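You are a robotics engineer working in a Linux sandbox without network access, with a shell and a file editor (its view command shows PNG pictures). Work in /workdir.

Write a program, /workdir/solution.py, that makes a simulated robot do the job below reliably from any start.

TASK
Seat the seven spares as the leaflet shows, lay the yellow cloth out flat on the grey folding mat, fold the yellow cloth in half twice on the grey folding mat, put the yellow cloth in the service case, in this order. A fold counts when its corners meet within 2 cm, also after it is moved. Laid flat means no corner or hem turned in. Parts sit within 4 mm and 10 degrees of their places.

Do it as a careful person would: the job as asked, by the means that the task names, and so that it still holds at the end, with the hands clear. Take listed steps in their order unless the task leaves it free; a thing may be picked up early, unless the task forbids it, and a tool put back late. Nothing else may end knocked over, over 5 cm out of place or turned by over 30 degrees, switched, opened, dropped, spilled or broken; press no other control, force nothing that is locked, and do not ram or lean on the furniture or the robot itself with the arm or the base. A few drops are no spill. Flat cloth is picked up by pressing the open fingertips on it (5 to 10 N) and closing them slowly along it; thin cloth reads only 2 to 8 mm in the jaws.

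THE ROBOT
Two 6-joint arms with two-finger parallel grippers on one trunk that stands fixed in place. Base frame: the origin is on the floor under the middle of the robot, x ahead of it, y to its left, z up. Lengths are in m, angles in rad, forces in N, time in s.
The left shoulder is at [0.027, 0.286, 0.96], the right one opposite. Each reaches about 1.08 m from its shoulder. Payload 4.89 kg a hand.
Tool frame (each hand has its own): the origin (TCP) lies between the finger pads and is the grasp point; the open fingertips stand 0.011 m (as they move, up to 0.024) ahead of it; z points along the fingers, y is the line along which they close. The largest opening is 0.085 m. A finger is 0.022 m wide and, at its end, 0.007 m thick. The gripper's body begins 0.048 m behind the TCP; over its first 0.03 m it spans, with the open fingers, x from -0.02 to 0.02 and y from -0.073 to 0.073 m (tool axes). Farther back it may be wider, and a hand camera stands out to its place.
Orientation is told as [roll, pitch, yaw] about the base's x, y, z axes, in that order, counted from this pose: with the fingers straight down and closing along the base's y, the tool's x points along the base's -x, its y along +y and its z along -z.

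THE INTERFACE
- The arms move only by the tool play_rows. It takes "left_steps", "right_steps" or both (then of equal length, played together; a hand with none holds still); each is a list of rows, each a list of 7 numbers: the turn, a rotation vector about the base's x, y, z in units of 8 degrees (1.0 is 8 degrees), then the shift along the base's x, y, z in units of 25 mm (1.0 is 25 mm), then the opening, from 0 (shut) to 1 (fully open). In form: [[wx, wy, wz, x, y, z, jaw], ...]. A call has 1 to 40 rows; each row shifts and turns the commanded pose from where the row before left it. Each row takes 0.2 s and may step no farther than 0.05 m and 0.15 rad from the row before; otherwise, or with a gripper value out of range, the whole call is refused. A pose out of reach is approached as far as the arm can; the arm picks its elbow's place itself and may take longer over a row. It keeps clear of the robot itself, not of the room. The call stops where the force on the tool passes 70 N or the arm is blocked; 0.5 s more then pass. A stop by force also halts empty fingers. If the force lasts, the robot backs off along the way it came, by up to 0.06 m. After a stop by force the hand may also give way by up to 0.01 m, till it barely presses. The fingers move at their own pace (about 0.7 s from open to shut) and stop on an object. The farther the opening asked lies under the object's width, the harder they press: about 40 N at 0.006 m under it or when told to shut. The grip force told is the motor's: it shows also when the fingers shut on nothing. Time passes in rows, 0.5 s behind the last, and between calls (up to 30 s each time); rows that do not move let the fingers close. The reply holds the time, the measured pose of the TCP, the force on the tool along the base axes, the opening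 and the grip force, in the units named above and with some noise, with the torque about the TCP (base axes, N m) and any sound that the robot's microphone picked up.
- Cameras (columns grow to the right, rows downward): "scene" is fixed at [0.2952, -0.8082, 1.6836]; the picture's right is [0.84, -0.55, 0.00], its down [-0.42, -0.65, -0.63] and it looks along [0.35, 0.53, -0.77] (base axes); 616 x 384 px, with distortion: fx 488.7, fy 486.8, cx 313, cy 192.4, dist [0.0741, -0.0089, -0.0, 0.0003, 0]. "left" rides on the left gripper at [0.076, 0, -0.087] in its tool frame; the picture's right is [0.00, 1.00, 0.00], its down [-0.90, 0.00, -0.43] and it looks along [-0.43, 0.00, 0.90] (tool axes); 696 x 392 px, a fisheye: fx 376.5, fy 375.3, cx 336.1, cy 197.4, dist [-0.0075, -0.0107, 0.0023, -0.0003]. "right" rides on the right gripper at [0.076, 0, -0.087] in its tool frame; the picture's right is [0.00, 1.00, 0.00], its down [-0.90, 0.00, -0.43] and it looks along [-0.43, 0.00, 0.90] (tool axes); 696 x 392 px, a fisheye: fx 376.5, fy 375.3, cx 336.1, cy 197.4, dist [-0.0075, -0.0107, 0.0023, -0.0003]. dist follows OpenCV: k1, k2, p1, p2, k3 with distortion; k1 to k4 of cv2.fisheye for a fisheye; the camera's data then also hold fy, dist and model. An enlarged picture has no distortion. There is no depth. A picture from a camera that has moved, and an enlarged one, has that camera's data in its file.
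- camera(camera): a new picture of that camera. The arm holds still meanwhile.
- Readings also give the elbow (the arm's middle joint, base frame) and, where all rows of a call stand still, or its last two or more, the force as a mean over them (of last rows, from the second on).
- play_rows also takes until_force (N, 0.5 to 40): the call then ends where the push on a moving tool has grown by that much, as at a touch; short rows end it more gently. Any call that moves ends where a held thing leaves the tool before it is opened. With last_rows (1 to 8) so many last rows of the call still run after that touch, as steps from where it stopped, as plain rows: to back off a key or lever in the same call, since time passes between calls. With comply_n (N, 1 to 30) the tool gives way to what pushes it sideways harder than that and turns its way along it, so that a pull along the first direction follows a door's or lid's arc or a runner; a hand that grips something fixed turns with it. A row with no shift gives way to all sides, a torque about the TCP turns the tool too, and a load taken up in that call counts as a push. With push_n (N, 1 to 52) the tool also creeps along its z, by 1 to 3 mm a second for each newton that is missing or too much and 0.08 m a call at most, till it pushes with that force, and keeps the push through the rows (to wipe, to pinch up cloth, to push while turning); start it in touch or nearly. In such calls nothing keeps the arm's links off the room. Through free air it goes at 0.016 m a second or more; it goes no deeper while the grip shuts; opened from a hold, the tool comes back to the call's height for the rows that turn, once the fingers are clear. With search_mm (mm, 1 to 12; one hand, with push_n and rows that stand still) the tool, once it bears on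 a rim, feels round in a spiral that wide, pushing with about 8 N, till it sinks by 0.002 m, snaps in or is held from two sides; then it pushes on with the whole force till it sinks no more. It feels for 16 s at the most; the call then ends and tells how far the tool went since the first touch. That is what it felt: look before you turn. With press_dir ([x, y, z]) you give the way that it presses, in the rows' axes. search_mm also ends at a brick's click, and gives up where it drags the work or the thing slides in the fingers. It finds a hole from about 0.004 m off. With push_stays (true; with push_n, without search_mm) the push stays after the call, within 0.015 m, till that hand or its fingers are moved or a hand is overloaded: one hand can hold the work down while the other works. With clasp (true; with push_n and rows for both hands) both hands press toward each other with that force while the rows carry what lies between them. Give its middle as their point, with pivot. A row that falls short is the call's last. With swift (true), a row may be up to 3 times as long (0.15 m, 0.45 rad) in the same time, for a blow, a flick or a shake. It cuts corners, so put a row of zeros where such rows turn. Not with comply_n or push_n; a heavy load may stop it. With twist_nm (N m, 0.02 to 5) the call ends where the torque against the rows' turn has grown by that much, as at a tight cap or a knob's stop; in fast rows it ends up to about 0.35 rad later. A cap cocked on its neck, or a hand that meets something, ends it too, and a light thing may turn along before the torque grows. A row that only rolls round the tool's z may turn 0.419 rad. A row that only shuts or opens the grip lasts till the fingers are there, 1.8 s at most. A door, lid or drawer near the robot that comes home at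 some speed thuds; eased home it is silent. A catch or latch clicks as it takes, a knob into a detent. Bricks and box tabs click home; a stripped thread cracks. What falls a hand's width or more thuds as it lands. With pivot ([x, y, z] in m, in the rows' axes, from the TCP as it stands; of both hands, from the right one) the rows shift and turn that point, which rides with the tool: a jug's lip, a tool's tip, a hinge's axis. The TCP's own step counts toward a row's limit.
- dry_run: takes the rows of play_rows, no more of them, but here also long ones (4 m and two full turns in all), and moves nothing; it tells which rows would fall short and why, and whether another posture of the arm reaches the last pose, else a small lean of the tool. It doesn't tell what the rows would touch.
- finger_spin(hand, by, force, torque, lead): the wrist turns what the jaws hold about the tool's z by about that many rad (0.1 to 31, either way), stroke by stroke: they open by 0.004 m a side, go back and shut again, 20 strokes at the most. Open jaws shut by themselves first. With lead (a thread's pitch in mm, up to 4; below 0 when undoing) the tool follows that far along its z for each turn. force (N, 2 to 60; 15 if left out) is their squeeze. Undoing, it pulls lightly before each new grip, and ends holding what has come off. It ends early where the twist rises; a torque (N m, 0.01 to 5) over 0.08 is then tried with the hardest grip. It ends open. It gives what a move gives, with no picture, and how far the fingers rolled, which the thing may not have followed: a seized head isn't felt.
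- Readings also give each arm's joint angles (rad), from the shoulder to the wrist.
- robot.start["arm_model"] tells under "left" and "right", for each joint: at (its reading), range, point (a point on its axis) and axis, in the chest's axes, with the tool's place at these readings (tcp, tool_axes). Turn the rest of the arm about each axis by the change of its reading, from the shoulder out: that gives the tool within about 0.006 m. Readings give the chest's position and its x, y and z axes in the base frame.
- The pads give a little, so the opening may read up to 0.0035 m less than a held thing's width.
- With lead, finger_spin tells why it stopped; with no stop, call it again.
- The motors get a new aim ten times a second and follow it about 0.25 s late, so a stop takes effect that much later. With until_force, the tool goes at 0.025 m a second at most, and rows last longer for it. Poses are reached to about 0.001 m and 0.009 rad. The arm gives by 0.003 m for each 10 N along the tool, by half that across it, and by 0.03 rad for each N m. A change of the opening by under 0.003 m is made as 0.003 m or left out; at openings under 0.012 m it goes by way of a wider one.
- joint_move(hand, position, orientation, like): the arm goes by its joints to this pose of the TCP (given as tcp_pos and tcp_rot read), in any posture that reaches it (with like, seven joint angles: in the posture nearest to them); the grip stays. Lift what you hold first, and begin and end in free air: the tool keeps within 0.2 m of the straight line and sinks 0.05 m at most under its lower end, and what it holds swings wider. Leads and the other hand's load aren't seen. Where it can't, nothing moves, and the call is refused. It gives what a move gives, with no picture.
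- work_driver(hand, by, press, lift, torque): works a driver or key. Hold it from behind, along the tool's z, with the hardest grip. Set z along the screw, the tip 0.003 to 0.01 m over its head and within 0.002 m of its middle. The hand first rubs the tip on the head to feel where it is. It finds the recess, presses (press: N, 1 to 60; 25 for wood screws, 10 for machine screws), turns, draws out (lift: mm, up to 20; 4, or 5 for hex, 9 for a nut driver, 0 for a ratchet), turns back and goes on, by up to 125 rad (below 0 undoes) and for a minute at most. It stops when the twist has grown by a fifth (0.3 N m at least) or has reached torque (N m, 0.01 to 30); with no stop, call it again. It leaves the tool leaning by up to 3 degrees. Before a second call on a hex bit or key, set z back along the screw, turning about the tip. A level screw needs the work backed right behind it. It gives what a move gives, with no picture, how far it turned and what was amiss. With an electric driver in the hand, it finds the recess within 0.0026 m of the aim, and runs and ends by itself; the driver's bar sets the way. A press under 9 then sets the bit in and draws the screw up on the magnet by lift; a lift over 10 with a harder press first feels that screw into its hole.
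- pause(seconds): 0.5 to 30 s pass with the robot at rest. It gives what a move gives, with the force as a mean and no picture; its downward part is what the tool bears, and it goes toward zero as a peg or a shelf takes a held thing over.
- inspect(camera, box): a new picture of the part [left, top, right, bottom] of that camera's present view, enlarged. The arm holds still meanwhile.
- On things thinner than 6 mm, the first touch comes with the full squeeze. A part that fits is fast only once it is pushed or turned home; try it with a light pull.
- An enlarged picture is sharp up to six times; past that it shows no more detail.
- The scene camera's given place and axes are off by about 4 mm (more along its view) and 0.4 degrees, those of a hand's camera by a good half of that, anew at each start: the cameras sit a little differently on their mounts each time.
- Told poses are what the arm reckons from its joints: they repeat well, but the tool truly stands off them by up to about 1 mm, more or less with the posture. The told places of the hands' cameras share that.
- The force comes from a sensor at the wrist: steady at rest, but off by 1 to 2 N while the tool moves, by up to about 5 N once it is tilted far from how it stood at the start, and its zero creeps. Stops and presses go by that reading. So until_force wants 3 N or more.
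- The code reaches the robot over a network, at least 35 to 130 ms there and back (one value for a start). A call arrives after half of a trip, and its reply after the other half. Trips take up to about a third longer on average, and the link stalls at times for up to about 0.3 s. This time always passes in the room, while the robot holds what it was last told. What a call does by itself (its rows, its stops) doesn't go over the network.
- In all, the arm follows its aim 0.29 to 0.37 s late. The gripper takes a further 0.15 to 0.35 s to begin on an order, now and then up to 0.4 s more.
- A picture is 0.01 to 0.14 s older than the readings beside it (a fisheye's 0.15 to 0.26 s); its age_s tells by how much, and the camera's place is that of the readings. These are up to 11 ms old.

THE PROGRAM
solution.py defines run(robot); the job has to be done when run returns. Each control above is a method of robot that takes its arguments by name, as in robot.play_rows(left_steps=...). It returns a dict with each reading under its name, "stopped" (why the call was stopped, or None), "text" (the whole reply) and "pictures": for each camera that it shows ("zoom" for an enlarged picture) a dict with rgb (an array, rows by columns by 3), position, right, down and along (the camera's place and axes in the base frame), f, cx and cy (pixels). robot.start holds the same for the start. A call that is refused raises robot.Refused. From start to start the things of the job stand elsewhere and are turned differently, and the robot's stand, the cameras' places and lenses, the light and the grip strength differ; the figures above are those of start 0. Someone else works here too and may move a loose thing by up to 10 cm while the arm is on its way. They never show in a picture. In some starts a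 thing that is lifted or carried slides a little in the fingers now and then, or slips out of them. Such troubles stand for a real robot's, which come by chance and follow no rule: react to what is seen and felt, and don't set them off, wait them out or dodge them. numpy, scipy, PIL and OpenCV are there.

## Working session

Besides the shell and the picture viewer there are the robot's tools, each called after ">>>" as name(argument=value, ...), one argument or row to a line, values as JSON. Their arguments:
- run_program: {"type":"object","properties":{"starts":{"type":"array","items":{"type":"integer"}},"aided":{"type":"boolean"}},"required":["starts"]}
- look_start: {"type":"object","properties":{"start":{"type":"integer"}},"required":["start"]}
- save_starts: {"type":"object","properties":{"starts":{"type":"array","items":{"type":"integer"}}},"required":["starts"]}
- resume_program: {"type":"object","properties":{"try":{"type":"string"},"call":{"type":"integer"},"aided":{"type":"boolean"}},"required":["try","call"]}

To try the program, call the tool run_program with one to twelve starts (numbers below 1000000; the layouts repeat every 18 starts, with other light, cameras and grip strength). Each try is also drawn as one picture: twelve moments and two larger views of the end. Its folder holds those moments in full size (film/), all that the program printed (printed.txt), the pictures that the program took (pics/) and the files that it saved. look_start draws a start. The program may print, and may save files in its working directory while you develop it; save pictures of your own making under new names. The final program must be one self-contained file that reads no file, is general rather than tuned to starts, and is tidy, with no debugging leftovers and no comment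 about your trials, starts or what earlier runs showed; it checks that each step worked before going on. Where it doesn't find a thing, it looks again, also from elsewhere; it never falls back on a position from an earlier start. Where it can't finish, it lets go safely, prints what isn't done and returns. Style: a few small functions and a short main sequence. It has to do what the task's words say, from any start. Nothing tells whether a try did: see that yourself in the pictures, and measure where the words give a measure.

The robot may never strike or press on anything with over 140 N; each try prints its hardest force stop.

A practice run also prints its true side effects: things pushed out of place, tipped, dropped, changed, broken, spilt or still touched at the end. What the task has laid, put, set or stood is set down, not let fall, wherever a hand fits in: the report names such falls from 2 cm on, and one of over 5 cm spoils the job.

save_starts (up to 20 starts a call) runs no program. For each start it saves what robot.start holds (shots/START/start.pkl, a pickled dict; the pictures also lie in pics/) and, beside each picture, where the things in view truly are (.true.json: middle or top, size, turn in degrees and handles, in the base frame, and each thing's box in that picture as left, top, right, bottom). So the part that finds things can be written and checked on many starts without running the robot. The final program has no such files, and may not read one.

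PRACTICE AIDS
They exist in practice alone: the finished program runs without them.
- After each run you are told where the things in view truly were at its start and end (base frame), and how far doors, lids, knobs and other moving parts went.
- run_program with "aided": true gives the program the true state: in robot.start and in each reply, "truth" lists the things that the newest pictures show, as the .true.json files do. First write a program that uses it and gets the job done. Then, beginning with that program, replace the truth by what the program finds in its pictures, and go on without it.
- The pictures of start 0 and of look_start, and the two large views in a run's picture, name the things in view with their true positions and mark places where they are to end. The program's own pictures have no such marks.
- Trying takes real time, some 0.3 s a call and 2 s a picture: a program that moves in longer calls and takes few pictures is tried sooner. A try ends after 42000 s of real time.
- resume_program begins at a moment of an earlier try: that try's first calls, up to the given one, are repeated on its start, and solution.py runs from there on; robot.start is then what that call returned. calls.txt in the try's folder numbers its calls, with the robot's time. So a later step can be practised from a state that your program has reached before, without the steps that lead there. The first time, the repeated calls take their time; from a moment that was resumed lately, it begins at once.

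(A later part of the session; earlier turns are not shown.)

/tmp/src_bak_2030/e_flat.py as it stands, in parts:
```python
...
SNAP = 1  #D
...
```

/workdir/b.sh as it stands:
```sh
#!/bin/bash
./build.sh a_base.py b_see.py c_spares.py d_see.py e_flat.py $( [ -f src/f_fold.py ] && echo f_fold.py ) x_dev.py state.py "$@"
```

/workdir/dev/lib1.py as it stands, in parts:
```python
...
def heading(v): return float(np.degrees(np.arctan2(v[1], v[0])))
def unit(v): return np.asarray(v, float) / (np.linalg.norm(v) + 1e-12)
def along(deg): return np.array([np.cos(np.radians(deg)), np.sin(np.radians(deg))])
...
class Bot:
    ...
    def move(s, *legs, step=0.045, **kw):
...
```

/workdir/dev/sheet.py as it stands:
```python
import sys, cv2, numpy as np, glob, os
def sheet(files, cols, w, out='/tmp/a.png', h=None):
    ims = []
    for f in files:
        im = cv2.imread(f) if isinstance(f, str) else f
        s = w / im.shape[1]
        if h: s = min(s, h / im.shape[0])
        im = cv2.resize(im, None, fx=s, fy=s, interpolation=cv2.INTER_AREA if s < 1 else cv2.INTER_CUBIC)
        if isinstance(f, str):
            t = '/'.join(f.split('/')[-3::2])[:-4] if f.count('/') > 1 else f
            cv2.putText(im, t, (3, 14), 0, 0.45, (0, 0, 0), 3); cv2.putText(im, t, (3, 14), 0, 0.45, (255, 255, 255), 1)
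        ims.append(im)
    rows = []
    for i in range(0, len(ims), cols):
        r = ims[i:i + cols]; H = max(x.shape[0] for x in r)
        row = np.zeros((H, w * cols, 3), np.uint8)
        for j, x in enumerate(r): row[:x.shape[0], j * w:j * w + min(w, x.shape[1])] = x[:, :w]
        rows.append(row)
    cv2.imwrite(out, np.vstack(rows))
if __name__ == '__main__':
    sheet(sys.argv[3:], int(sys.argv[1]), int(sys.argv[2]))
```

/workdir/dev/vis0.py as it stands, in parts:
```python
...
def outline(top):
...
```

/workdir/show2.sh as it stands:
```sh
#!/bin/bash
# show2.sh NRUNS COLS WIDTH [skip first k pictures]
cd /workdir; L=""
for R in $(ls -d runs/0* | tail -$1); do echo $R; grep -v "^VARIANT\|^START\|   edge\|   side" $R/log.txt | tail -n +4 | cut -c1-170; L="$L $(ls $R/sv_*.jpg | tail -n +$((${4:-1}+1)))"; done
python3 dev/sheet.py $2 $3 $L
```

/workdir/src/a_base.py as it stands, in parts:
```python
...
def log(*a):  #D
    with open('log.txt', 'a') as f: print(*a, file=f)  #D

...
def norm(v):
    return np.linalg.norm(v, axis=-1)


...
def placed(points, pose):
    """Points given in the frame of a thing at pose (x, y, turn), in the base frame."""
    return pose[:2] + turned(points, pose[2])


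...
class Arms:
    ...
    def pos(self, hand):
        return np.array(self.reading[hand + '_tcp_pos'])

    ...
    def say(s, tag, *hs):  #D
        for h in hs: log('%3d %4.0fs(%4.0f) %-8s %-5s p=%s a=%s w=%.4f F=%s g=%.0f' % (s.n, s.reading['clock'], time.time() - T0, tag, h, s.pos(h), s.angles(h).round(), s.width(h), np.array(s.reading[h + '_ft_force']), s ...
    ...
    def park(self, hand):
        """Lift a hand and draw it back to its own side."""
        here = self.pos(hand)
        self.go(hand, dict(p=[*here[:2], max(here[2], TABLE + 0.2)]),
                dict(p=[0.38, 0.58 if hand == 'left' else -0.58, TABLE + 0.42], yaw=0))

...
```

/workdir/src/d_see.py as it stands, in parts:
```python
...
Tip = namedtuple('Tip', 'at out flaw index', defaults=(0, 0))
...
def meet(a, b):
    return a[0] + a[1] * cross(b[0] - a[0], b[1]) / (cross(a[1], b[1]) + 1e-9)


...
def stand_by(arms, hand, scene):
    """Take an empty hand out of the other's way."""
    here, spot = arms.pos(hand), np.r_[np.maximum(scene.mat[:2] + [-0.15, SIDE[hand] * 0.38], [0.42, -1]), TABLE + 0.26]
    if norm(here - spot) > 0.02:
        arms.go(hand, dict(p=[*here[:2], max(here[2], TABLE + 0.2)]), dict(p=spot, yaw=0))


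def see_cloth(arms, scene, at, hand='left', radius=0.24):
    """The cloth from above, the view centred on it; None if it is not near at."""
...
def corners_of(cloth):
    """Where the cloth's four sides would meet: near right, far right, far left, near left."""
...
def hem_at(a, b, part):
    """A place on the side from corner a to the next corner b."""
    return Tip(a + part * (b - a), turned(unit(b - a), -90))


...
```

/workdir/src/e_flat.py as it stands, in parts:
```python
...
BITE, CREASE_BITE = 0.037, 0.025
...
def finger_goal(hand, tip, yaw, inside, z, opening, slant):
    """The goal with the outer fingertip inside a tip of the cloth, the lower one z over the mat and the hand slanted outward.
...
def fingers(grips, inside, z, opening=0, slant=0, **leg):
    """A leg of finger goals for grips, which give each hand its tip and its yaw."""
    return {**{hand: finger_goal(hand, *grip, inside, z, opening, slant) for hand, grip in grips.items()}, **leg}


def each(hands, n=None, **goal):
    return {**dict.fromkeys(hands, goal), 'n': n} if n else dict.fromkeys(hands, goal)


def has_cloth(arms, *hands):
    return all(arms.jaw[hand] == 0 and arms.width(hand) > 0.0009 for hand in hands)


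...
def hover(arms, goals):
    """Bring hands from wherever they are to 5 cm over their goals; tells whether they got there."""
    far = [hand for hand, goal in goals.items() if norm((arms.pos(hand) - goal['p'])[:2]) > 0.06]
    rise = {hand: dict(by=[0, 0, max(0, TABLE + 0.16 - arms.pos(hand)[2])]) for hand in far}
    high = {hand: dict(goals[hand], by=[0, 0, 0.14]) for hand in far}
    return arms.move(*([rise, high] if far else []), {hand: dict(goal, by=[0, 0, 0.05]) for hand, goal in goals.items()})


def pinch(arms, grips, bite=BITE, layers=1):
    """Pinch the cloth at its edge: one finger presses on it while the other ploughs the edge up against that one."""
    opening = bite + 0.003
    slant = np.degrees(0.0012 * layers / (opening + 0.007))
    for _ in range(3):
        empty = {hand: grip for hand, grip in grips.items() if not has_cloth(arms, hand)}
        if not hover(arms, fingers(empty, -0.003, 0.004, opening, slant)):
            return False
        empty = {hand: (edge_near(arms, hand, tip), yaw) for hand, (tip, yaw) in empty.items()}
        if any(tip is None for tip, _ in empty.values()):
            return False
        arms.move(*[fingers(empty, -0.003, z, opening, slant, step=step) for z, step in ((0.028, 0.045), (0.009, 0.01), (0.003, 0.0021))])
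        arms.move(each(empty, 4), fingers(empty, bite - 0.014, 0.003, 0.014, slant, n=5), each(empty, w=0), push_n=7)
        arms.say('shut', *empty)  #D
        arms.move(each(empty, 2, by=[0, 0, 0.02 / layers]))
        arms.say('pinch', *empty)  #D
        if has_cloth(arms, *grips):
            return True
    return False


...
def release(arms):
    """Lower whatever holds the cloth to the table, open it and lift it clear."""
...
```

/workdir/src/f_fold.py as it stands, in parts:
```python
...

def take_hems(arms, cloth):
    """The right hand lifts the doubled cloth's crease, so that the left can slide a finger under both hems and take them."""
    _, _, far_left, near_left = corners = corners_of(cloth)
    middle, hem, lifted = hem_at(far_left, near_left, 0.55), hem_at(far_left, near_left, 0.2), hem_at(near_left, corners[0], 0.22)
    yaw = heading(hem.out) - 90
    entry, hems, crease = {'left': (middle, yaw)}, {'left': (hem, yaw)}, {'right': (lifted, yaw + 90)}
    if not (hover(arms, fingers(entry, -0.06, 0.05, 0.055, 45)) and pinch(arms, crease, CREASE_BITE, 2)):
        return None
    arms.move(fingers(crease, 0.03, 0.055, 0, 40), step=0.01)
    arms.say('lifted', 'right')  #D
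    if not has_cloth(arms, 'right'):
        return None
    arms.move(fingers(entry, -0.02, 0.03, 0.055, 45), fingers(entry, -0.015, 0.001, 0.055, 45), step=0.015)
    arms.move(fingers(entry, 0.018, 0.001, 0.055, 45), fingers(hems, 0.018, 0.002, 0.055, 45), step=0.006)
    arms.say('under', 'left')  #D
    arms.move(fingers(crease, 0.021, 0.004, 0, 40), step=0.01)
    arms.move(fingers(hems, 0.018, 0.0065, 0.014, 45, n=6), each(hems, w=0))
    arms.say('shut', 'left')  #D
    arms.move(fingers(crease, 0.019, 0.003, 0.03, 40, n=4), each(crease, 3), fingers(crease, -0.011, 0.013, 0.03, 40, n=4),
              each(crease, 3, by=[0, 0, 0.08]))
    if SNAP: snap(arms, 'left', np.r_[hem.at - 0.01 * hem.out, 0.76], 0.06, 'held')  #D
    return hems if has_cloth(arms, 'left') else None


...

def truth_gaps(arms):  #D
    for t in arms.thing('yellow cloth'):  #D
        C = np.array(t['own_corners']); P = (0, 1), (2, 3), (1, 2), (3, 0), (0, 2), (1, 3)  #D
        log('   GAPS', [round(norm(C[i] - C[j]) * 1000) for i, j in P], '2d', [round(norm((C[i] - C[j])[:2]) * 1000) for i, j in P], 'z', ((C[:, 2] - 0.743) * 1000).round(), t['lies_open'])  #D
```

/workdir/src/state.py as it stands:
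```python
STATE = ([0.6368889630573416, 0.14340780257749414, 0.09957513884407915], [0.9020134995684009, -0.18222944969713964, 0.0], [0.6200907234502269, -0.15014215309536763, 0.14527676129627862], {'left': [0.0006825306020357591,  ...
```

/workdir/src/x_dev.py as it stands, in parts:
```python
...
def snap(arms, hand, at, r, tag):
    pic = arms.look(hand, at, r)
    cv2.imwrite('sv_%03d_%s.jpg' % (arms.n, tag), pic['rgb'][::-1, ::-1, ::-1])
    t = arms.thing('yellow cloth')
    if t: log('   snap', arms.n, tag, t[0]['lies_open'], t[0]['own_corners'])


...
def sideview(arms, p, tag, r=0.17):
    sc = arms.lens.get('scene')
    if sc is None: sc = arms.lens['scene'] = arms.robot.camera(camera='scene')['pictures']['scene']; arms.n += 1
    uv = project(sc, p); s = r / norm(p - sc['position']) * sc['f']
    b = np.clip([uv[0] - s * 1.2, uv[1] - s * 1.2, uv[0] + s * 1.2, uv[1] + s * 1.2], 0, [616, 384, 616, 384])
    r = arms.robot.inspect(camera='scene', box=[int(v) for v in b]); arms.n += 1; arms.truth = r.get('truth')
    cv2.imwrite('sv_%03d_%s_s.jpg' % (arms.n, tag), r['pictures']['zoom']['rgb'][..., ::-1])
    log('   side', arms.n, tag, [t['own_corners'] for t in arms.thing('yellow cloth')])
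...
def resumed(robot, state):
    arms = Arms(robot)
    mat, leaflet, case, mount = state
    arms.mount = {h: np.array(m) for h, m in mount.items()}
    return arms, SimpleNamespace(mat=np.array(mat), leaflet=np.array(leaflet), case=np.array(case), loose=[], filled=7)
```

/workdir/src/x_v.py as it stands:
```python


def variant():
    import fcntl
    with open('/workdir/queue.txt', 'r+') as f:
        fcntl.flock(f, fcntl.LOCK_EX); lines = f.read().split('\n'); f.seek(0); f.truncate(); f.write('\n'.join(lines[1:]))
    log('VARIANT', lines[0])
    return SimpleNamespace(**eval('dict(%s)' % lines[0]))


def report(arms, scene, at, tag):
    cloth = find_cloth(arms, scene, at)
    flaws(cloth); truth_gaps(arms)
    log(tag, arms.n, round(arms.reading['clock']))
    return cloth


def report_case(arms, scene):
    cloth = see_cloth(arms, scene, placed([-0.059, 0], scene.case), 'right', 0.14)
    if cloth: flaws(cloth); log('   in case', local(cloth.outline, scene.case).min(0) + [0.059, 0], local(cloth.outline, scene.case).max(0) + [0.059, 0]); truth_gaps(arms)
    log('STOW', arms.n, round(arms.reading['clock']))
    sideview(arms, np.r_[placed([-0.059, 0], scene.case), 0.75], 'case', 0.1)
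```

```bash
cd /workdir; ./show2.sh 2 5 380
```

```text
runs/057_start2
 11  495s(  35) shut     right p=[0.53   0.2227 0.7741] a=[90.  0. -4.] w=0.0024 F=[-0.8  3.1  9.1] g=37
 12  496s(  44) pinch    right p=[0.5298 0.22   0.7777] a=[90. -0. -4.] w=0.0020 F=[0.2 0.5 0.7] g=38
 13  498s(  53) lifted   right p=[0.5261 0.2204 0.8212] a=[ 90.  -0. -40.] w=0.0020 F=[1.5 0.7 1.1] g=38
 15  504s(  85) under    left  p=[0.627  0.2566 0.782 ] a=[  1.  -0. -45.] w=0.0551 F=[ 2.5 -0.7 -0.2] g=0
 17  510s( 117) shut     left  p=[0.6273 0.2745 0.7761] a=[  0.  -0. -45.] w=0.0024 F=[ 3.1 -0.7  1.1] g=38
   snap 20 held 0.47 [[0.643, 0.27, 0.77], [0.634, 0.273, 0.774], [0.637, 0.005, 0.755], [0.642, 0.01, 0.753]]
 23  525s( 192) over     left  p=[0.6157 0.0245 0.8025] a=[ 0.  0. 10.] w=0.0024 F=[ 1.8 -0.2  1.2] g=38
   snap 25 over 0.25 [[0.631, 0.026, 0.796], [0.623, 0.025, 0.798], [0.637, 0.004, 0.754], [0.642, 0.01, 0.752]]
   cloth 29 left area 0.28 0.27 [[0.631, -0.001, 0.751], [0.621, -0.008, 0.746], [0.638, 0.004, 0.753], [0.642, 0.01, 0.752]]
   flaws [([0.635, -0.008], -53, 36)] sides [0.1528 0.1472 0.1415 0.1392] diag [0.197 0.213]
   GAPS [13, 7, 22, 16, 9, 28] 2d [12, 7, 21, 16, 9, 28] z [ 8.  3. 10.  9.] 0.27
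FOLD2 29 534
 35  548s( 241) shut     right p=[0.5792 0.1306 0.7695] a=[-10.  -0.  -8.] w=0.0041 F=[-2.5  4.1  7.8] g=38
 36  549s( 247) pinch    right p=[0.5794 0.1291 0.7719] a=[-10.  -0.  -8.] w=0.0037 F=[-0.5  1.4  3. ] g=38
 37  552s( 265) hangs    right p=[0.5651 0.0357 0.9009] a=[-9.  0. -0.] w=0.0037 F=[ 0.6  0.  -0.8] g=38
 41  558s( 310) stowed   right p=[ 0.5616 -0.214   0.7831] a=[ 0. -0. 30.] w=0.0037 F=[1.8 1.  1. ] g=38
   cloth 45 right area 0.27 0.27 [[0.65, -0.116, 0.746], [0.632, -0.084, 0.745], [0.641, -0.086, 0.745], [0.64, -0.087, 0.747]]
   flaws [([0.651, -0.086], 39, 19)] sides [0.1411 0.1472 0.1409 0.141 ] diag [0.202 0.201]
   in case [-0.0661 -0.0823] [0.0907 0.0793]
   GAPS [37, 2, 9, 31, 31, 9] 2d [37, 1, 9, 31, 31, 9] z [3. 2. 2. 4.] 0.27
STOW 45 566
runs/058_start2
 11  553s( 231) shut     right p=[0.5817 0.1378 0.7694] a=[-0.  1. -9.] w=0.0054 F=[0.9 2.7 6.9] g=5
 12  554s( 239) pinch    right p=[0.5808 0.1362 0.7706] a=[-0.  0. -9.] w=0.0017 F=[0.8 1.  2. ] g=38
 13  558s( 255) hangs    right p=[0.5798 0.0348 0.9006] a=[-1. -1. -0.] w=0.0017 F=[0.1 0.4 0.2] g=38
 17  564s( 285) stowed   right p=[ 0.561  -0.2152  0.7831] a=[ 0.  0. 30.] w=0.0017 F=[2.6 1.1 1.1] g=38
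   cloth 21 right area 0.28 0.27 [[0.551, -0.07, 0.745], [0.567, -0.051, 0.772], [0.588, -0.045, 0.771], [0.591, -0.051, 0.77]]
   flaws [([0.508, -0.228], -115, 31)] sides [0.1369 0.1435 0.1353 0.162 ] diag [0.206 0.203]
   in case [-0.0994 -0.0678] [0.069 0.112]
   GAPS [37, 7, 22, 51, 52, 24] 2d [25, 7, 22, 44, 45, 24] z [ 2. 29. 28. 27.] 0.27
STOW 21 572
```

View /tmp/a.png

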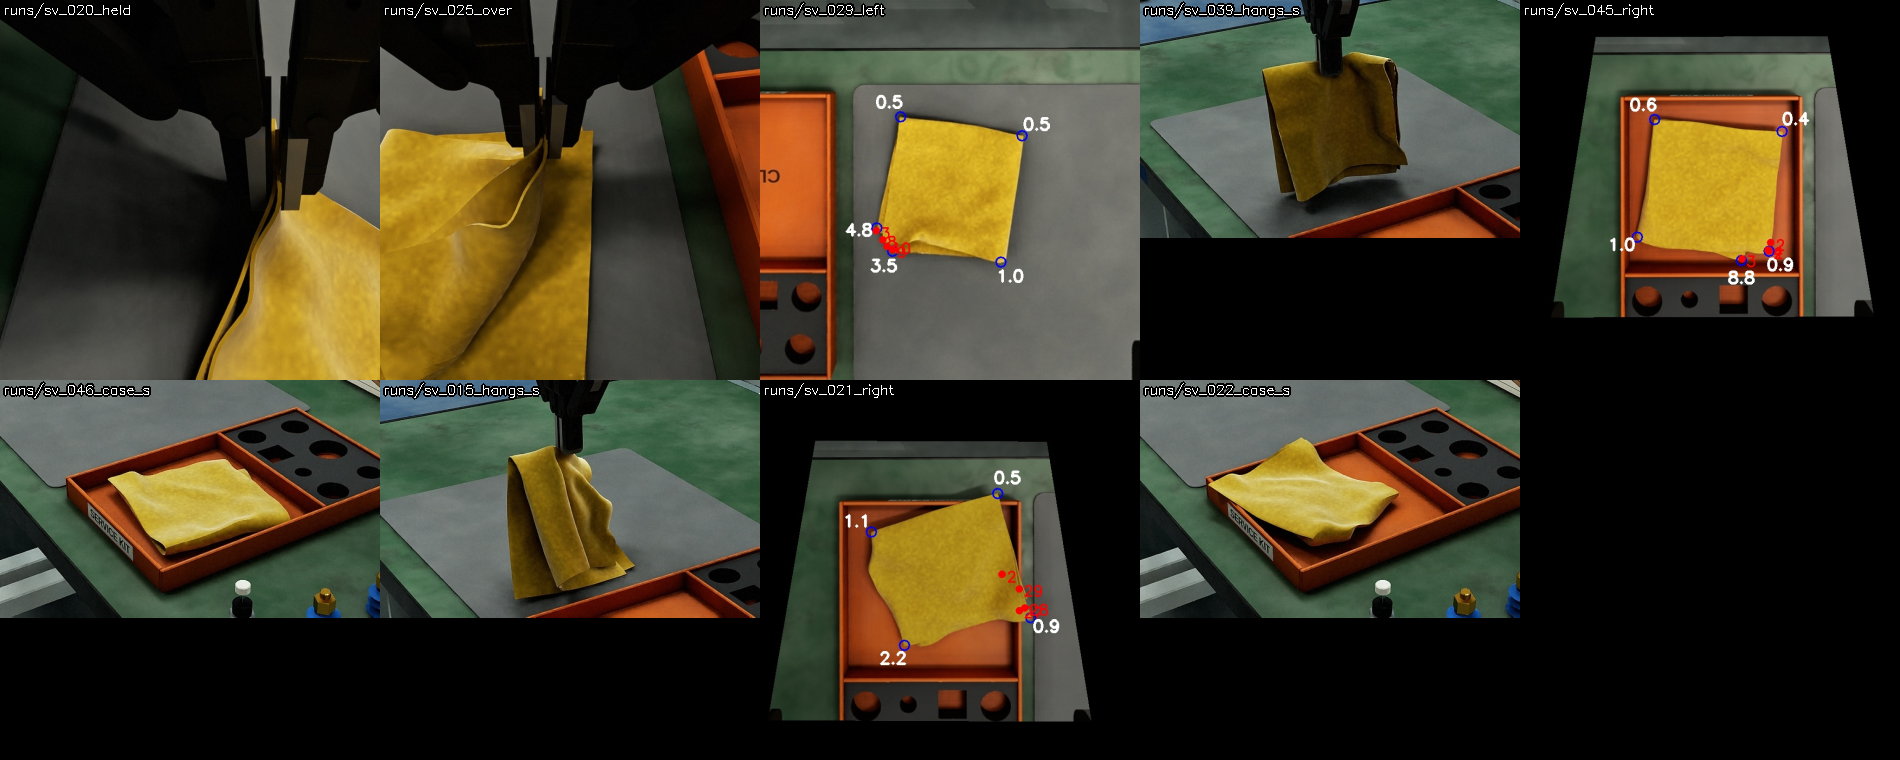

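```bash
cd /workdir; python3 - <<'EOF'
s = open('src/f_fold.py').read()
a, b = s.index("    arms.move(fingers(crease, 0.03, 0.055, 0, 40)"), s.index("def truth_gaps")
s = s[:a] + '''    arms.move(fingers(crease, P.inward, P.lift, 0, 40), step=0.01)
    arms.say('lifted', 'right')  #D
    if not has_cloth(arms, 'right'):
        return None
    arms.move(fingers(entry, -0.02, 0.03, 0.055, 45), fingers(entry, -0.015, 0.001, 0.055, 45), step=0.015)
    arms.move(fingers(entry, 0.018, 0.001, 0.055, 45), fingers(hems, 0.018, 0.002, 0.055, 45), step=0.006)
    if SNAP: snap(arms, 'left', np.r_[hem.at - 0.01 * hem.out, 0.76], 0.06, 'under')  #D
    arms.move(fingers(crease, 0.021, 0.004, 0, 40), step=0.01)
    arms.move(fingers(crease, 0.019, 0.003, 0.03, 40, n=4), each(crease, 3), fingers(crease, -0.011, 0.013, 0.03, 40, n=4),
              each(crease, 3, by=[0, 0, 0.08]))
    arms.move(fingers(hems, 0.018, 0.0065, 0.014, 45, n=6), each(hems, w=0))
    arms.say('shut', 'left')  #D
    if SNAP: snap(arms, 'left', np.r_[hem.at - 0.01 * hem.out, 0.76], 0.06, 'held')  #D
    return hems if has_cloth(arms, 'left') else None


def fold_again(arms, scene, cloth):
    """Turn the doubled cloth's left half over onto its right half, like a page."""
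    hems = take_hems(arms, cloth)
    cloth = hems and see_cloth(arms, scene, cloth.outline.mean(0) - [0, 0.04], 'right', 0.2)
    if cloth:
        near_right, far_right, far_left, near_left = corners_of(cloth)
        out = unit(near_right + far_right - near_left - far_left)
        target = meet((hems['left'][0].at, out), (near_right, unit(far_right - near_right)))
        goal = {'left': (Tip(target, out), heading(out) + 90)}
        log('   target', target, heading(out))  #D
        stand_by(arms, 'right', scene)
        arms.move(fingers(hems, 0.044, 0.06, 0, 30), fingers(hems, 0.091, 0.1), fingers(goal, 0.127, 0.11, 0, 20), step=0.015)
        arms.move(fingers(goal, 0.067, 0.08, 0, P.slant), fingers(goal, P.inside, P.z, 0, P.slant), step=0.015)
        arms.say('over', 'left')  #D
        if SNAP: snap(arms, 'left', arms.pos('left') - [0, 0, 0.03], 0.08, 'over')  #D
        arms.move(each(goal, w=0.05), each(goal, 3), fingers(goal, -0.01, 0.035, 0.05, P.slant, n=3), fingers(goal, -0.01, 0.08, 0.05, n=5))
P = SimpleNamespace(slant=30, z=0.025, inside=0.022, lift=0.048, inward=0.032, bite=0.026, force=7, layers=4, high=0.07); SNAP = 0  #D


def stow(arms, scene, cloth):
    """Lift the folded cloth by its crease, draw it over the case's rim and lay it in the large compartment."""
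    _, _, far_left, near_left = corners_of(cloth)
    crease = hem_at(far_left, near_left, 0.5)
    held = {'right': (crease, heading(crease.out) - 90)}
    goal = {'right': (Tip(placed([-0.059, -0.069], scene.case), along(scene.case[2] - 90)), scene.case[2])}
    stand_by(arms, 'left', scene)
    if pinch(arms, held, P.bite, P.layers, P.force):
        arms.move(fingers(held, 0.04, 0.06), fingers(held, 0.11, 0.125), step=0.015)
        arms.say('hangs', 'right')  #D
        if SNAP: sideview(arms, arms.pos('right') - [0, 0, 0.08], 'hangs', 0.1)  #D
        if has_cloth(arms, 'right'):
            arms.move(fingers(goal, 0.19, P.high + 0.01), fingers(goal, 0.08, P.high, 0, 25), step=0.015)
            arms.move(fingers(goal, 0.025, 0.04, 0, 30), fingers(goal, 0.015, 0.016, 0, 30), step=0.012)
            arms.say('stowed', 'right')  #D
            arms.move(fingers(goal, 0.012, 0.016, 0.03, 30, n=4), each(goal, 4), fingers(goal, -0.008, 0.03, 0.03, 30, n=4), each(goal, 4, by=[0, 0, 0.07]))


''' + s[b:]
open('src/f_fold.py', 'w').write(s)
s = open('src/e_flat.py').read()
s = s.replace("bite=BITE, layers=1):", "bite=BITE, layers=1, force=7):").replace("slant, n=5), each(empty, w=0), push_n=7)", "slant, n=5), each(empty, w=0), push_n=force)")
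open('src/e_flat.py', 'w').write(s)
EOF
cat > src/m_v2.py <<'EOF'


def run(robot):
    global SNAP
    vars(P).update(vars(variant())); SNAP = 1
    arms, scene = resumed(robot, STATE)
    cloth = report(arms, scene, scene.mat[:2] - [0.07, 0], 'START')
    if cloth.area > 0.4:
        fold_again(arms, scene, cloth); release(arms)
        cloth = report(arms, scene, scene.mat[:2] - [0.07, 0.07], 'FOLD2')
    stow(arms, scene, cloth); release(arms)
    report_case(arms, scene)
EOF
cat > queue.txt <<'EOF'
bite=0.026
bite=0.03, force=20, layers=3
EOF
sed -i 's/|   side"/"/; s/\\|   edge\\"/\\|   edge"/' show2.sh; cat show2.sh
./b.sh x_v.py m_v2.py
```

```text
#!/bin/bash
# show2.sh NRUNS COLS WIDTH [skip first k pictures]
cd /workdir; L=""
for R in $(ls -d runs/0* | tail -$1); do echo $R; grep -v "^VARIANT\|^START\|   edge" $R/log.txt | tail -n +4 | cut -c1-170; L="$L $(ls $R/sv_*.jpg | tail -n +$((${4:-1}+1)))"; done
python3 dev/sheet.py $2 $3 $L
1430 solution.py
```

>>> resume_program(
  try="050_start2",
  call=243,
  aided=true,
)

```text
start 2: the program ran to its end; ended at 573 s after 51 calls; force stops 0; side effects: none; picture: runs/059_start2/film.png
truly, at the start (base frame, m): oil bottle middle [0.721, -0.407, 0.782], turned 119.0 degrees; grease pot middle [0.813, -0.306, 0.762], turned 61.0 degrees; filter cartridge middle [0.666, -0.454, 0.764], turned -89.0 degrees; spare relay middle [0.462, -0.425, 0.762], turned 104.0 degrees; shock absorber middle [0.487, -0.337, 0.77], turned 34.0 degrees; suction cup middle [0.615, -0.368, 0.761], turned 58.0 degrees; suction cup middle [0.552, -0.362, 0.761], turned -19.0 degrees; yellow cloth middle [0.602, 0.429, 0.756], its own corners [[0.614, 0.514, 0.741], [0.58, 0.437, 0.741], [0.576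, 0.295, 0.743], [0.517, 0.454, 0.744]], 29% lying open; grey folding mat top [0.638, 0.143, 0.742], turned -90.0 degrees; case top [0.561, -0.15, 0.744], turned -90.0 degrees; service case middle [0.62, -0.15, 0.752], turned -90.0 degrees
truly, at the end (base frame, m): oil bottle middle [0.721, -0.407, 0.782], turned 119.0 degrees; grease pot middle [0.813, -0.306, 0.762], turned 61.0 degrees; filter cartridge middle [0.666, -0.454, 0.764], turned -89.0 degrees; spare relay middle [0.462, -0.425, 0.762], turned 104.0 degrees; shock absorber middle [0.487, -0.337, 0.77], turned 34.0 degrees; suction cup middle [0.615, -0.368, 0.761], turned 58.0 degrees; suction cup middle [0.552, -0.362, 0.761], turned -19.0 degrees; yellow cloth middle [0.565, -0.152, 0.749], its own corners [[0.649, -0.121, 0.745], [0.622, -0.079, 0.745], [0.628, -0.079, 0.746], [0.628, -0.08, 0.748]], 28% lying open; grey folding mat top [0.638, 0.143, 0.742], turned -90.0 degrees; case top [0.561, -0.15, 0.744], turned -90.0 degrees; service case middle [0.62, -0.15, 0.752], turned -90.0 degrees; yellow plug middle [0.612, 0.814, 0.747], turned -90.0 degrees
```

>>> resume_program(
  try="056_start2",
  call=276,
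  aided=true,
)

```text
start 2: the program ran to its end; ended at 572 s after 22 calls; force stops 0; side effects: none; picture: runs/060_start2/film.png
truly, at the start (base frame, m): oil bottle middle [0.721, -0.407, 0.782], turned 119.0 degrees; grease pot middle [0.813, -0.306, 0.762], turned 61.0 degrees; filter cartridge middle [0.666, -0.454, 0.764], turned -89.0 degrees; spare relay middle [0.462, -0.425, 0.762], turned 104.0 degrees; shock absorber middle [0.487, -0.337, 0.77], turned 34.0 degrees; suction cup middle [0.615, -0.368, 0.761], turned 58.0 degrees; suction cup middle [0.552, -0.362, 0.761], turned -19.0 degrees; yellow cloth middle [0.602, 0.429, 0.756], its own corners [[0.614, 0.514, 0.741], [0.58, 0.437, 0.741], [0.576, 0.295, 0.743], [0.517, 0.454, 0.744]], 29% lying open; grey folding mat top [0.638, 0.143, 0.742], turned -90.0 degrees; case top [0.561, -0.15, 0.744], turned -90.0 degrees; service case middle [0.62, -0.15, 0.752], turned -90.0 degrees
truly, at the end (base frame, m): oil bottle middle [0.721, -0.407, 0.782], turned 119.0 degrees; grease pot middle [0.813, -0.306, 0.762], turned 61.0 degrees; filter cartridge middle [0.666, -0.454, 0.764], turned -89.0 degrees; spare relay middle [0.462, -0.425, 0.762], turned 104.0 degrees; shock absorber middle [0.487, -0.337, 0.77], turned 34.0 degrees; suction cup middle [0.615, -0.368, 0.761], turned 58.0 degrees; suction cup middle [0.552, -0.362, 0.761], turned -19.0 degrees; yellow cloth middle [0.567, -0.151, 0.749], its own corners [[0.643, -0.115, 0.745], [0.62, -0.084, 0.745], [0.64, -0.084, 0.745], [0.638, -0.08, 0.745]], 28% lying open; grey folding mat top [0.638, 0.143, 0.742], turned -90.0 degrees; case top [0.561, -0.15, 0.744], turned -90.0 degrees; service case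 middle [0.62, -0.15, 0.752], turned -90.0 degrees; yellow plug middle [0.612, 0.814, 0.747], turned -90.0 degrees
```

```bash
cd /workdir; ./show2.sh 2 6 320
```

```text
runs/059_start2
 11  494s(  25) shut     right p=[0.5284 0.222  0.7713] a=[90.  0. -4.] w=0.0027 F=[-5.4  2.3 10. ] g=37
 12  495s(  29) pinch    right p=[0.53   0.2201 0.7757] a=[91. -0. -4.] w=0.0020 F=[-0.4 -0.2  1. ] g=38
 13  497s(  37) lifted   right p=[0.5285 0.2201 0.8133] a=[ 90.  -0. -40.] w=0.0020 F=[1.6 0.4 0.7] g=38
   snap 17 under 0.45 [[0.658, 0.27, 0.757], [0.652, 0.273, 0.762], [0.641, 0.003, 0.756], [0.645, 0.01, 0.752]]
 20  512s(  84) shut     left  p=[0.6267 0.275  0.7755] a=[  0.  -0. -45.] w=0.0024 F=[ 3.  -1.6  0.7] g=38
   snap 22 held 0.49 [[0.652, 0.271, 0.765], [0.647, 0.271, 0.772], [0.64, 0.003, 0.755], [0.645, 0.01, 0.753]]
   cloth 25 right area 0.50 0.49 [[0.652, 0.271, 0.766], [0.647, 0.271, 0.771], [0.64, 0.003, 0.755], [0.645, 0.01, 0.753]]
   target [0.6181 0.0043] -91.8619035075028
 28  528s( 130) over     left  p=[0.6182 0.0138 0.7919] a=[-2. -0. 30.] w=0.0024 F=[ 0.7 -0.7  0.4] g=38
   snap 30 over 0.26 [[0.644, 0.02, 0.786], [0.639, 0.016, 0.785], [0.641, 0.003, 0.755], [0.645, 0.01, 0.752]]
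   cloth 34 left area 0.27 0.27 [[0.649, 0.009, 0.753], [0.643, 0.003, 0.75], [0.643, 0.003, 0.749], [0.646, 0.009, 0.748]]
   flaws [] sides [0.1436 0.1447 0.1383 0.1371] diag [0.198 0.201]
   GAPS [9, 7, 1, 6, 9, 7] 2d [8, 7, 0, 3, 8, 7] z [10.  7.  6.  5.] 0.27
FOLD2 34 537
 40  554s( 180) shut     right p=[0.5811 0.1294 0.7718] a=[-1.  0. -8.] w=0.0031 F=[ 1.8 -1.8  6.7] g=13
 41  556s( 186) pinch    right p=[0.5798 0.1295 0.7729] a=[-1. -0. -8.] w=0.0031 F=[ 0.4 -0.7  0.3] g=13
 42  558s( 197) hangs    right p=[0.5798 0.0363 0.8912] a=[-1. -0. -0.] w=0.0031 F=[ 0.6 -0.5 -0.7] g=13
   side 44 hangs [[[0.66, 0.025, 0.768], [0.644, 0.005, 0.743], [0.644, 0.008, 0.743], [0.645, 0.019, 0.747]]]
 46  565s( 226) stowed   right p=[ 0.5621 -0.2169  0.7826] a=[ 0.  0. 30.] w=0.0031 F=[2.4 1.  2.4] g=13
   cloth 50 right area 0.29 0.28 [[0.649, -0.121, 0.745], [0.622, -0.079, 0.745], [0.628, -0.079, 0.746], [0.628, -0.08, 0.748]]
   flaws [([0.641, -0.077], 44, 30)] sides [0.1435 0.1591 0.1483 0.1422] diag [0.204 0.215]
   in case [-0.0695 -0.084 ] [0.0883 0.0745]
   GAPS [50, 2, 6, 46, 47, 7] 2d [50, 1, 6, 46, 47, 6] z [2. 2. 3. 5.] 0.28
STOW 50 572
   side 51 case [[[0.649, -0.121, 0.745], [0.622, -0.079, 0.745], [0.628, -0.079, 0.746], [0.628, -0.08, 0.748]]]
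runs/060_start2
 11  553s(  44) shut     right p=[0.581  0.1249 0.7692] a=[-1.  0. -5.] w=0.0065 F=[-2.5  1.5 20. ] g=7
 12  554s(  49) pinch    right p=[0.5807 0.1239 0.7693] a=[-1.  0. -5.] w=0.0054 F=[1.  2.  6.1] g=4
 13  557s(  60) hangs    right p=[0.5783 0.0344 0.888 ] a=[-1. -0. -0.] w=0.0024 F=[ 0.4 -0.1  0.2] g=38
   side 15 hangs [[[0.654, 0.009, 0.761], [0.637, 0.002, 0.743], [0.645, 0.002, 0.743], [0.646, 0.008, 0.746]]]
 17  564s(  82) stowed   right p=[ 0.561  -0.2167  0.7817] a=[ 0.  0. 30.] w=0.0024 F=[2.1 1.2 1.1] g=38
   cloth 21 right area 0.29 0.28 [[0.643, -0.115, 0.745], [0.62, -0.084, 0.745], [0.64, -0.084, 0.745], [0.638, -0.08, 0.745]]
   flaws [] sides [0.1409 0.1529 0.1385 0.1542] diag [0.205 0.211]
   in case [-0.0646 -0.0794] [0.0829 0.0835]
   GAPS [39, 4, 20, 35, 31, 18] 2d [39, 4, 20, 35, 31, 18] z [2. 2. 2. 2.] 0.28
STOW 21 571
   side 22 case [[[0.643, -0.115, 0.745], [0.62, -0.084, 0.745], [0.64, -0.084, 0.745], [0.638, -0.08, 0.745]]]
```

View /tmp/a.png

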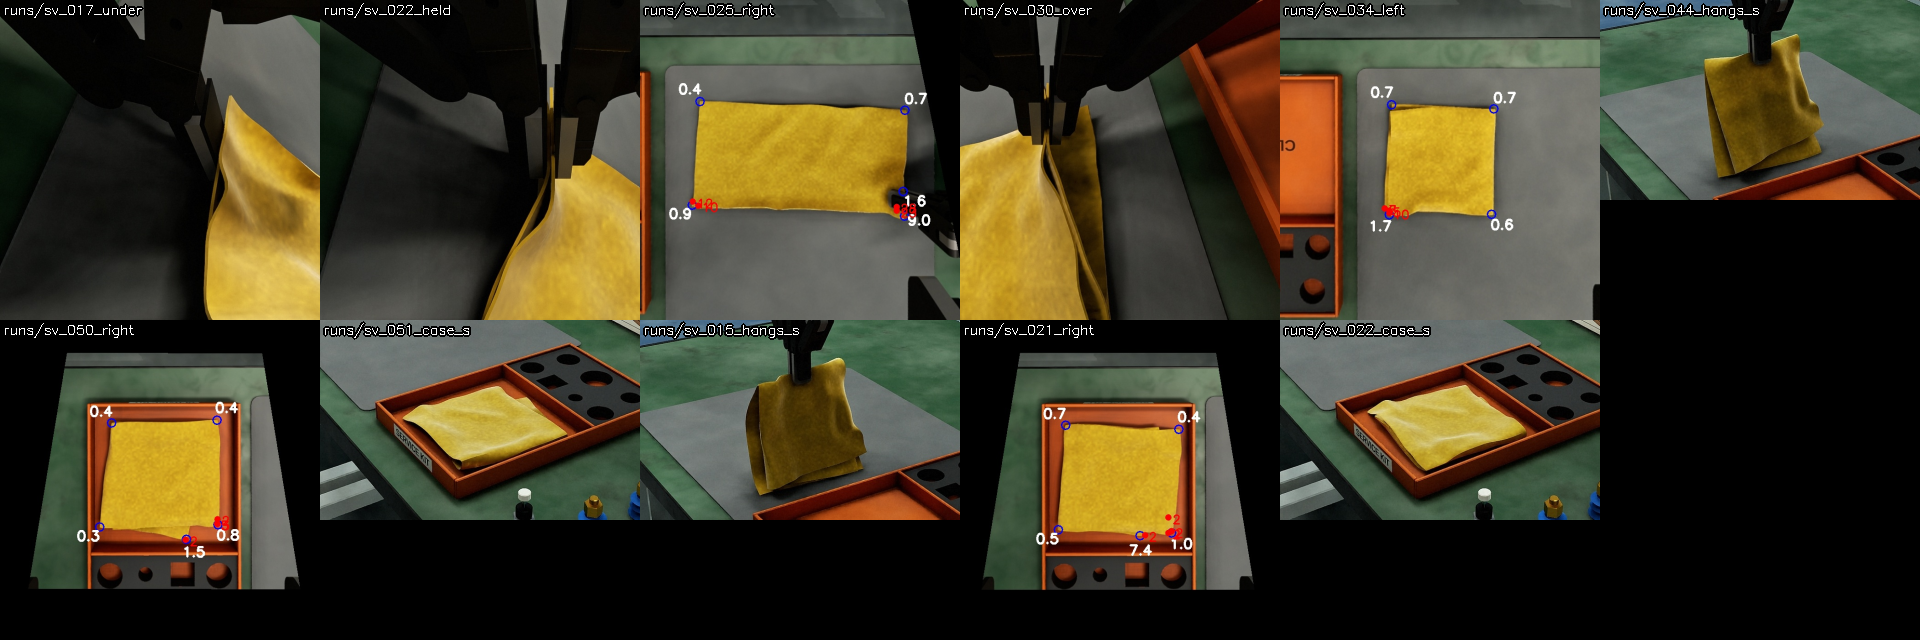

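```bash
cd /workdir; python3 - <<'EOF'
s = open('src/f_fold.py').read()
a, b = s.index("def take_hems"), s.index("    arms.say('lifted'")
s = s[:a] + '''def take_side(arms, cloth, part, layers):
    """The right hand lifts the folded cloth's near edge, so that the left can slide a finger under its left side and take that."""
    near_right, _, far_left, near_left = corners_of(cloth)
    middle, hem = hem_at(far_left, near_left, 0.55), hem_at(far_left, near_left, 1 - part)
    yaw = heading(hem.out) - 90
    entry, hems = {'left': (middle, yaw)}, {'left': (hem, yaw)}
    crease = {'right': (hem_at(near_left, near_right, P.inset[layers] / norm(near_left - near_right)), yaw + 90)}
    if not (hover(arms, fingers(entry, -0.06, 0.05, 0.055, 45)) and pinch(arms, crease, CREASE_BITE, layers)):
        return None
    arms.move(fingers(crease, P.inward, P.lift, 0, 40), step=0.01)
''' + s[b:]
s = s.replace("take_hems(arms, cloth)", "take_side(arms, cloth, 0.8, 2)").replace("bite=0.026, force=7, layers=4, high=0.07", "inset={2: 0.06, 4: 0.04}, part=0.5")
a, b = s.index("def stow"), s.index("def truth_gaps")
s = s[:a] + '''def stow(arms, scene, cloth):
    """Lift the folded cloth by its crease and drape it into the case's large compartment."""
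    held = take_side(arms, cloth, P.part, 4)
    if held:
        stand_by(arms, 'right', scene)
        arms.park('right')
        goal = {'left': (Tip(placed([-0.059, 0.075], scene.case), along(scene.case[2] + 90)), scene.case[2])}
        arms.move(fingers(held, 0.04, 0.07, 0, 45), fingers(held, 0.09, 0.16, 0, 45), step=0.015)
        arms.say('hangs', 'left')  #D
        if has_cloth(arms, 'left'):
            arms.move(fingers(goal, 0.125, 0.16, 0, 45), fingers(goal, 0.125, 0.125, 0, 45), step=0.02)
            if SNAP: sideview(arms, arms.pos('left') - [0, 0, 0.08], 'hangs', 0.12)  #D
            arms.move(fingers(goal, 0.075, 0.085, 0, 45), fingers(goal, 0.035, 0.04, 0, 45), fingers(goal, 0.025, 0.02, 0, 40), step=0.012)
            arms.say('stowed', 'left')  #D
            arms.move(fingers(goal, 0.025, 0.02, 0.035, 40, n=4), each(goal, 4), fingers(goal, -0.005, 0.035, 0.035, 40, n=5), each(goal, 4, by=[0, 0.02, 0.07]))
            stand_by(arms, 'left', scene)


''' + s[b:]
open('src/f_fold.py', 'w').write(s)
EOF
cat > queue.txt <<'EOF'
part=0.5
EOF
./b.sh x_v.py m_v2.py; grep -n "" runs/059_start2/calls.txt | sed -n '274,279p' | cut -c1-120
```

```text
1431 solution.py
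274:274 533.3 s play_rows
275:275 535.8 s play_rows
276:276 536.9 s pause
277:277 536.9 s inspect
278:278 540.6 s play_rows
279:279 543.8 s play_rows
```

>>> resume_program(
  try="059_start2",
  call=277,
  aided=true,
)

```text
start 2: the program ran to its end; ended at 606 s after 35 calls; force stops 0; side effects: none; picture: runs/061_start2/film.png
truly, at the start (base frame, m): oil bottle middle [0.721, -0.407, 0.782], turned 119.0 degrees; grease pot middle [0.813, -0.306, 0.762], turned 61.0 degrees; filter cartridge middle [0.666, -0.454, 0.764], turned -89.0 degrees; spare relay middle [0.462, -0.425, 0.762], turned 104.0 degrees; shock absorber middle [0.487, -0.337, 0.77], turned 34.0 degrees; suction cup middle [0.615, -0.368, 0.761], turned 58.0 degrees; suction cup middle [0.552, -0.362, 0.761], turned -19.0 degrees; yellow cloth middle [0.602, 0.429, 0.756], its own corners [[0.614, 0.514, 0.741], [0.58, 0.437, 0.741], [0.576, 0.295, 0.743], [0.517, 0.454, 0.744]], 29% lying open; grey folding mat top [0.638, 0.143, 0.742], turned -90.0 degrees; case top [0.561, -0.15, 0.744], turned -90.0 degrees; service case middle [0.62, -0.15, 0.752], turned -90.0 degrees
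truly, at the end (base frame, m): oil bottle middle [0.721, -0.407, 0.782], turned 119.0 degrees; grease pot middle [0.813, -0.306, 0.762], turned 61.0 degrees; filter cartridge middle [0.666, -0.454, 0.764], turned -89.0 degrees; spare relay middle [0.462, -0.425, 0.762], turned 104.0 degrees; shock absorber middle [0.487, -0.337, 0.77], turned 34.0 degrees; suction cup middle [0.615, -0.368, 0.761], turned 58.0 degrees; suction cup middle [0.552, -0.362, 0.761], turned -19.0 degrees; yellow cloth middle [0.56, -0.147, 0.749], its own corners [[0.619, -0.217, 0.758], [0.616, -0.223, 0.75], [0.622, -0.218, 0.752], [0.626, -0.202, 0.747]], 26% lying open; grey folding mat top [0.638, 0.143, 0.742], turned -90.0 degrees; case top [0.561, -0.15, 0.744], turned -90.0 degrees; service case middle [0.62, -0.15, 0.752], turned -90.0 degrees; yellow plug middle [0.612, 0.814, 0.747], turned -90.0 degrees
```

```bash
cd /workdir; ./show2.sh 1 5 380
```

```text
runs/061_start2
 11  557s( 210) shut     right p=[0.5274 0.1082 0.7689] a=[89.  1. -8.] w=0.0024 F=[-0.3  1.3  7.5] g=16
 12  558s( 217) pinch    right p=[0.5269 0.1073 0.7714] a=[89.  0. -8.] w=0.0024 F=[ 0.4 -0.3  0. ] g=15
 13  560s( 225) lifted   right p=[0.5262 0.1066 0.813 ] a=[ 89.  -0. -40.] w=0.0024 F=[1.7 0.1 1. ] g=15
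   snap 17 under 0.24 [[0.626, 0.004, 0.75], [0.632, 0.0, 0.749], [0.642, 0.003, 0.752], [0.645, 0.009, 0.751]]
 20  574s( 295) shut     left  p=[0.5811 0.1404 0.7752] a=[ -1.  -0. -45.] w=0.0041 F=[ 3.7 -1.6  1. ] g=38
   snap 22 held 0.25 [[0.632, 0.003, 0.753], [0.632, 0.0, 0.749], [0.642, 0.003, 0.752], [0.645, 0.009, 0.751]]
 25  586s( 363) hangs    left  p=[0.5799 0.0737 0.9241] a=[ -1.   0. -45.] w=0.0041 F=[ 3.1 -0.4  0. ] g=38
   side 28 hangs [[[0.597, -0.217, 0.755], [0.594, -0.216, 0.75], [0.592, -0.207, 0.745], [0.588, -0.193, 0.745]]]
 29  593s( 394) stowed   left  p=[ 0.5612 -0.0844  0.7859] a=[  0.   0. -40.] w=0.0041 F=[ 3.1 -1.3  1.5] g=38
   cloth 34 right area 0.27 0.26 [[0.619, -0.217, 0.758], [0.616, -0.223, 0.75], [0.622, -0.218, 0.752], [0.626, -0.202, 0.747]]
   flaws [] sides [0.1436 0.1485 0.1385 0.1383] diag [0.2   0.202]
   in case [-0.0763 -0.0727] [0.0775 0.0793]
   GAPS [10, 17, 8, 20, 7, 23] 2d [7, 16, 8, 17, 3, 23] z [15.  7.  9.  4.] 0.26
STOW 34 606
   side 35 case [[[0.619, -0.217, 0.758], [0.616, -0.223, 0.75], [0.622, -0.218, 0.752], [0.626, -0.202, 0.747]]]
```

View /tmp/a.png

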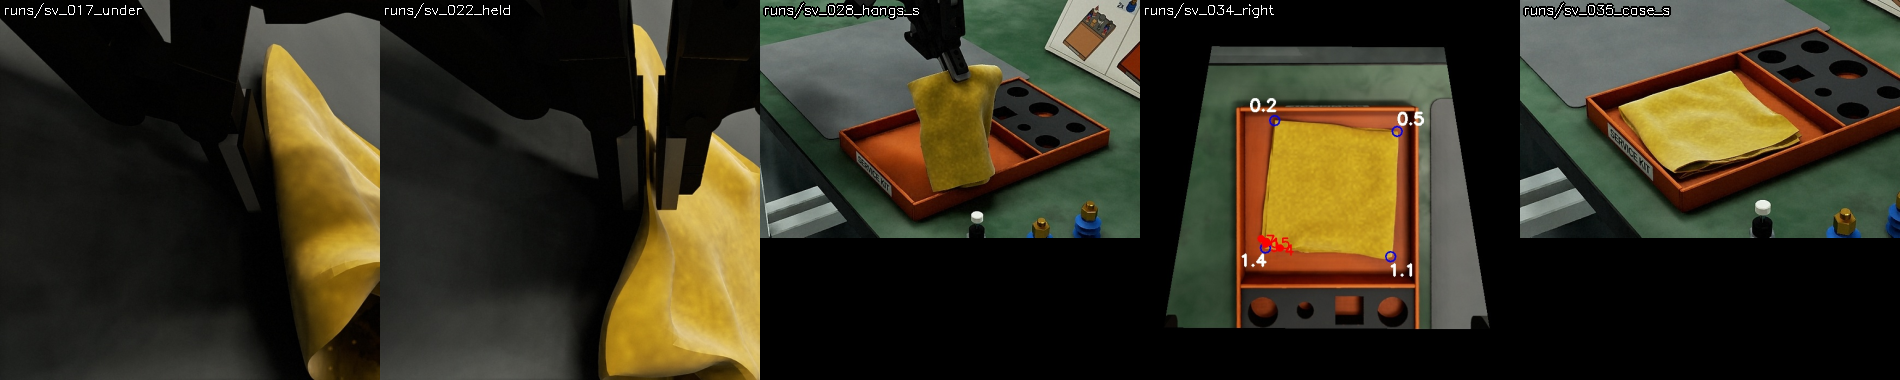

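```bash
cd /workdir; python3 - <<'EOF'
s = open('src/f_fold.py').read()
a, b = s.index("        arms.move(fingers(held, 0.04, 0.07"), s.index("            arms.say('stowed'")
s = s[:a] + '''        arms.move(fingers(held, 0.04, 0.07, 0, 45), fingers(held, 0.09, 0.165, 0, 50), step=0.015)
        arms.say('hangs', 'left')  #D
        if has_cloth(arms, 'left'):
            arms.move(*[{'left': dict(finger_goal('left', *goal['left'], P.over, z, 0, 45))} for z in (0.165, 0.13)], step=0.02)
            if SNAP: sideview(arms, arms.pos('left') - [0, 0, 0.08], 'hangs', 0.12)  #D
            arms.move(*[fingers(goal, inside, z, 0, 45) for inside, z in ((0.14, 0.105), (0.07, 0.07), (0.035, 0.04))], fingers(goal, 0.025, 0.02, 0, 40), step=0.012)
''' + s[b:]
s = s.replace("part=0.5)", "part=0.5, over=0.175, hbite=0.025)").replace("pinch(arms, crease, CREASE_BITE, layers)", "pinch(arms, crease, P.hbite, layers)")
s = s.replace("        stand_by(arms, 'right', scene)\n        arms.park('right')\n", "        arms.park('right')\n")
open('src/f_fold.py', 'w').write(s)
EOF
cat > queue.txt <<'EOF'
inset={2: 0.06, 4: 0.028}, lift=0.036, inward=0.036
inset={2: 0.06, 4: 0.02}, lift=0.036, inward=0.028, hbite=0.02, part=0.6
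EOF
./b.sh x_v.py m_v2.py
```

```text
1430 solution.py
```

>>> resume_program(
  try="059_start2",
  call=277,
  aided=true,
)

```text
start 2: the program ran to its end; ended at 606 s after 34 calls; force stops 0; side effects: none; picture: runs/062_start2/film.png
truly, at the start (base frame, m): oil bottle middle [0.721, -0.407, 0.782], turned 119.0 degrees; grease pot middle [0.813, -0.306, 0.762], turned 61.0 degrees; filter cartridge middle [0.666, -0.454, 0.764], turned -89.0 degrees; spare relay middle [0.462, -0.425, 0.762], turned 104.0 degrees; shock absorber middle [0.487, -0.337, 0.77], turned 34.0 degrees; suction cup middle [0.615, -0.368, 0.761], turned 58.0 degrees; suction cup middle [0.552, -0.362, 0.761], turned -19.0 degrees; yellow cloth middle [0.602, 0.429, 0.756], its own corners [[0.614, 0.514, 0.741], [0.58, 0.437, 0.741], [0.576, 0.295, 0.743], [0.517, 0.454, 0.744]], 29% lying open; grey folding mat top [0.638, 0.143, 0.742], turned -90.0 degrees; case top [0.561, -0.15, 0.744], turned -90.0 degrees; service case middle [0.62, -0.15, 0.752], turned -90.0 degrees
truly, at the end (base frame, m): oil bottle middle [0.721, -0.407, 0.782], turned 119.0 degrees; grease pot middle [0.813, -0.306, 0.762], turned 61.0 degrees; filter cartridge middle [0.666, -0.454, 0.764], turned -89.0 degrees; spare relay middle [0.462, -0.425, 0.762], turned 104.0 degrees; shock absorber middle [0.487, -0.337, 0.77], turned 34.0 degrees; suction cup middle [0.615, -0.368, 0.761], turned 58.0 degrees; suction cup middle [0.552, -0.362, 0.761], turned -19.0 degrees; yellow cloth middle [0.563, -0.146, 0.749], its own corners [[0.619, -0.214, 0.763], [0.617, -0.222, 0.76], [0.621, -0.218, 0.761], [0.62, -0.194, 0.753]], 27% lying open; grey folding mat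 top [0.638, 0.143, 0.742], turned -90.0 degrees; case top [0.561, -0.15, 0.744], turned -90.0 degrees; service case middle [0.62, -0.15, 0.752], turned -90.0 degrees; yellow plug middle [0.612, 0.814, 0.747], turned -90.0 degrees
```

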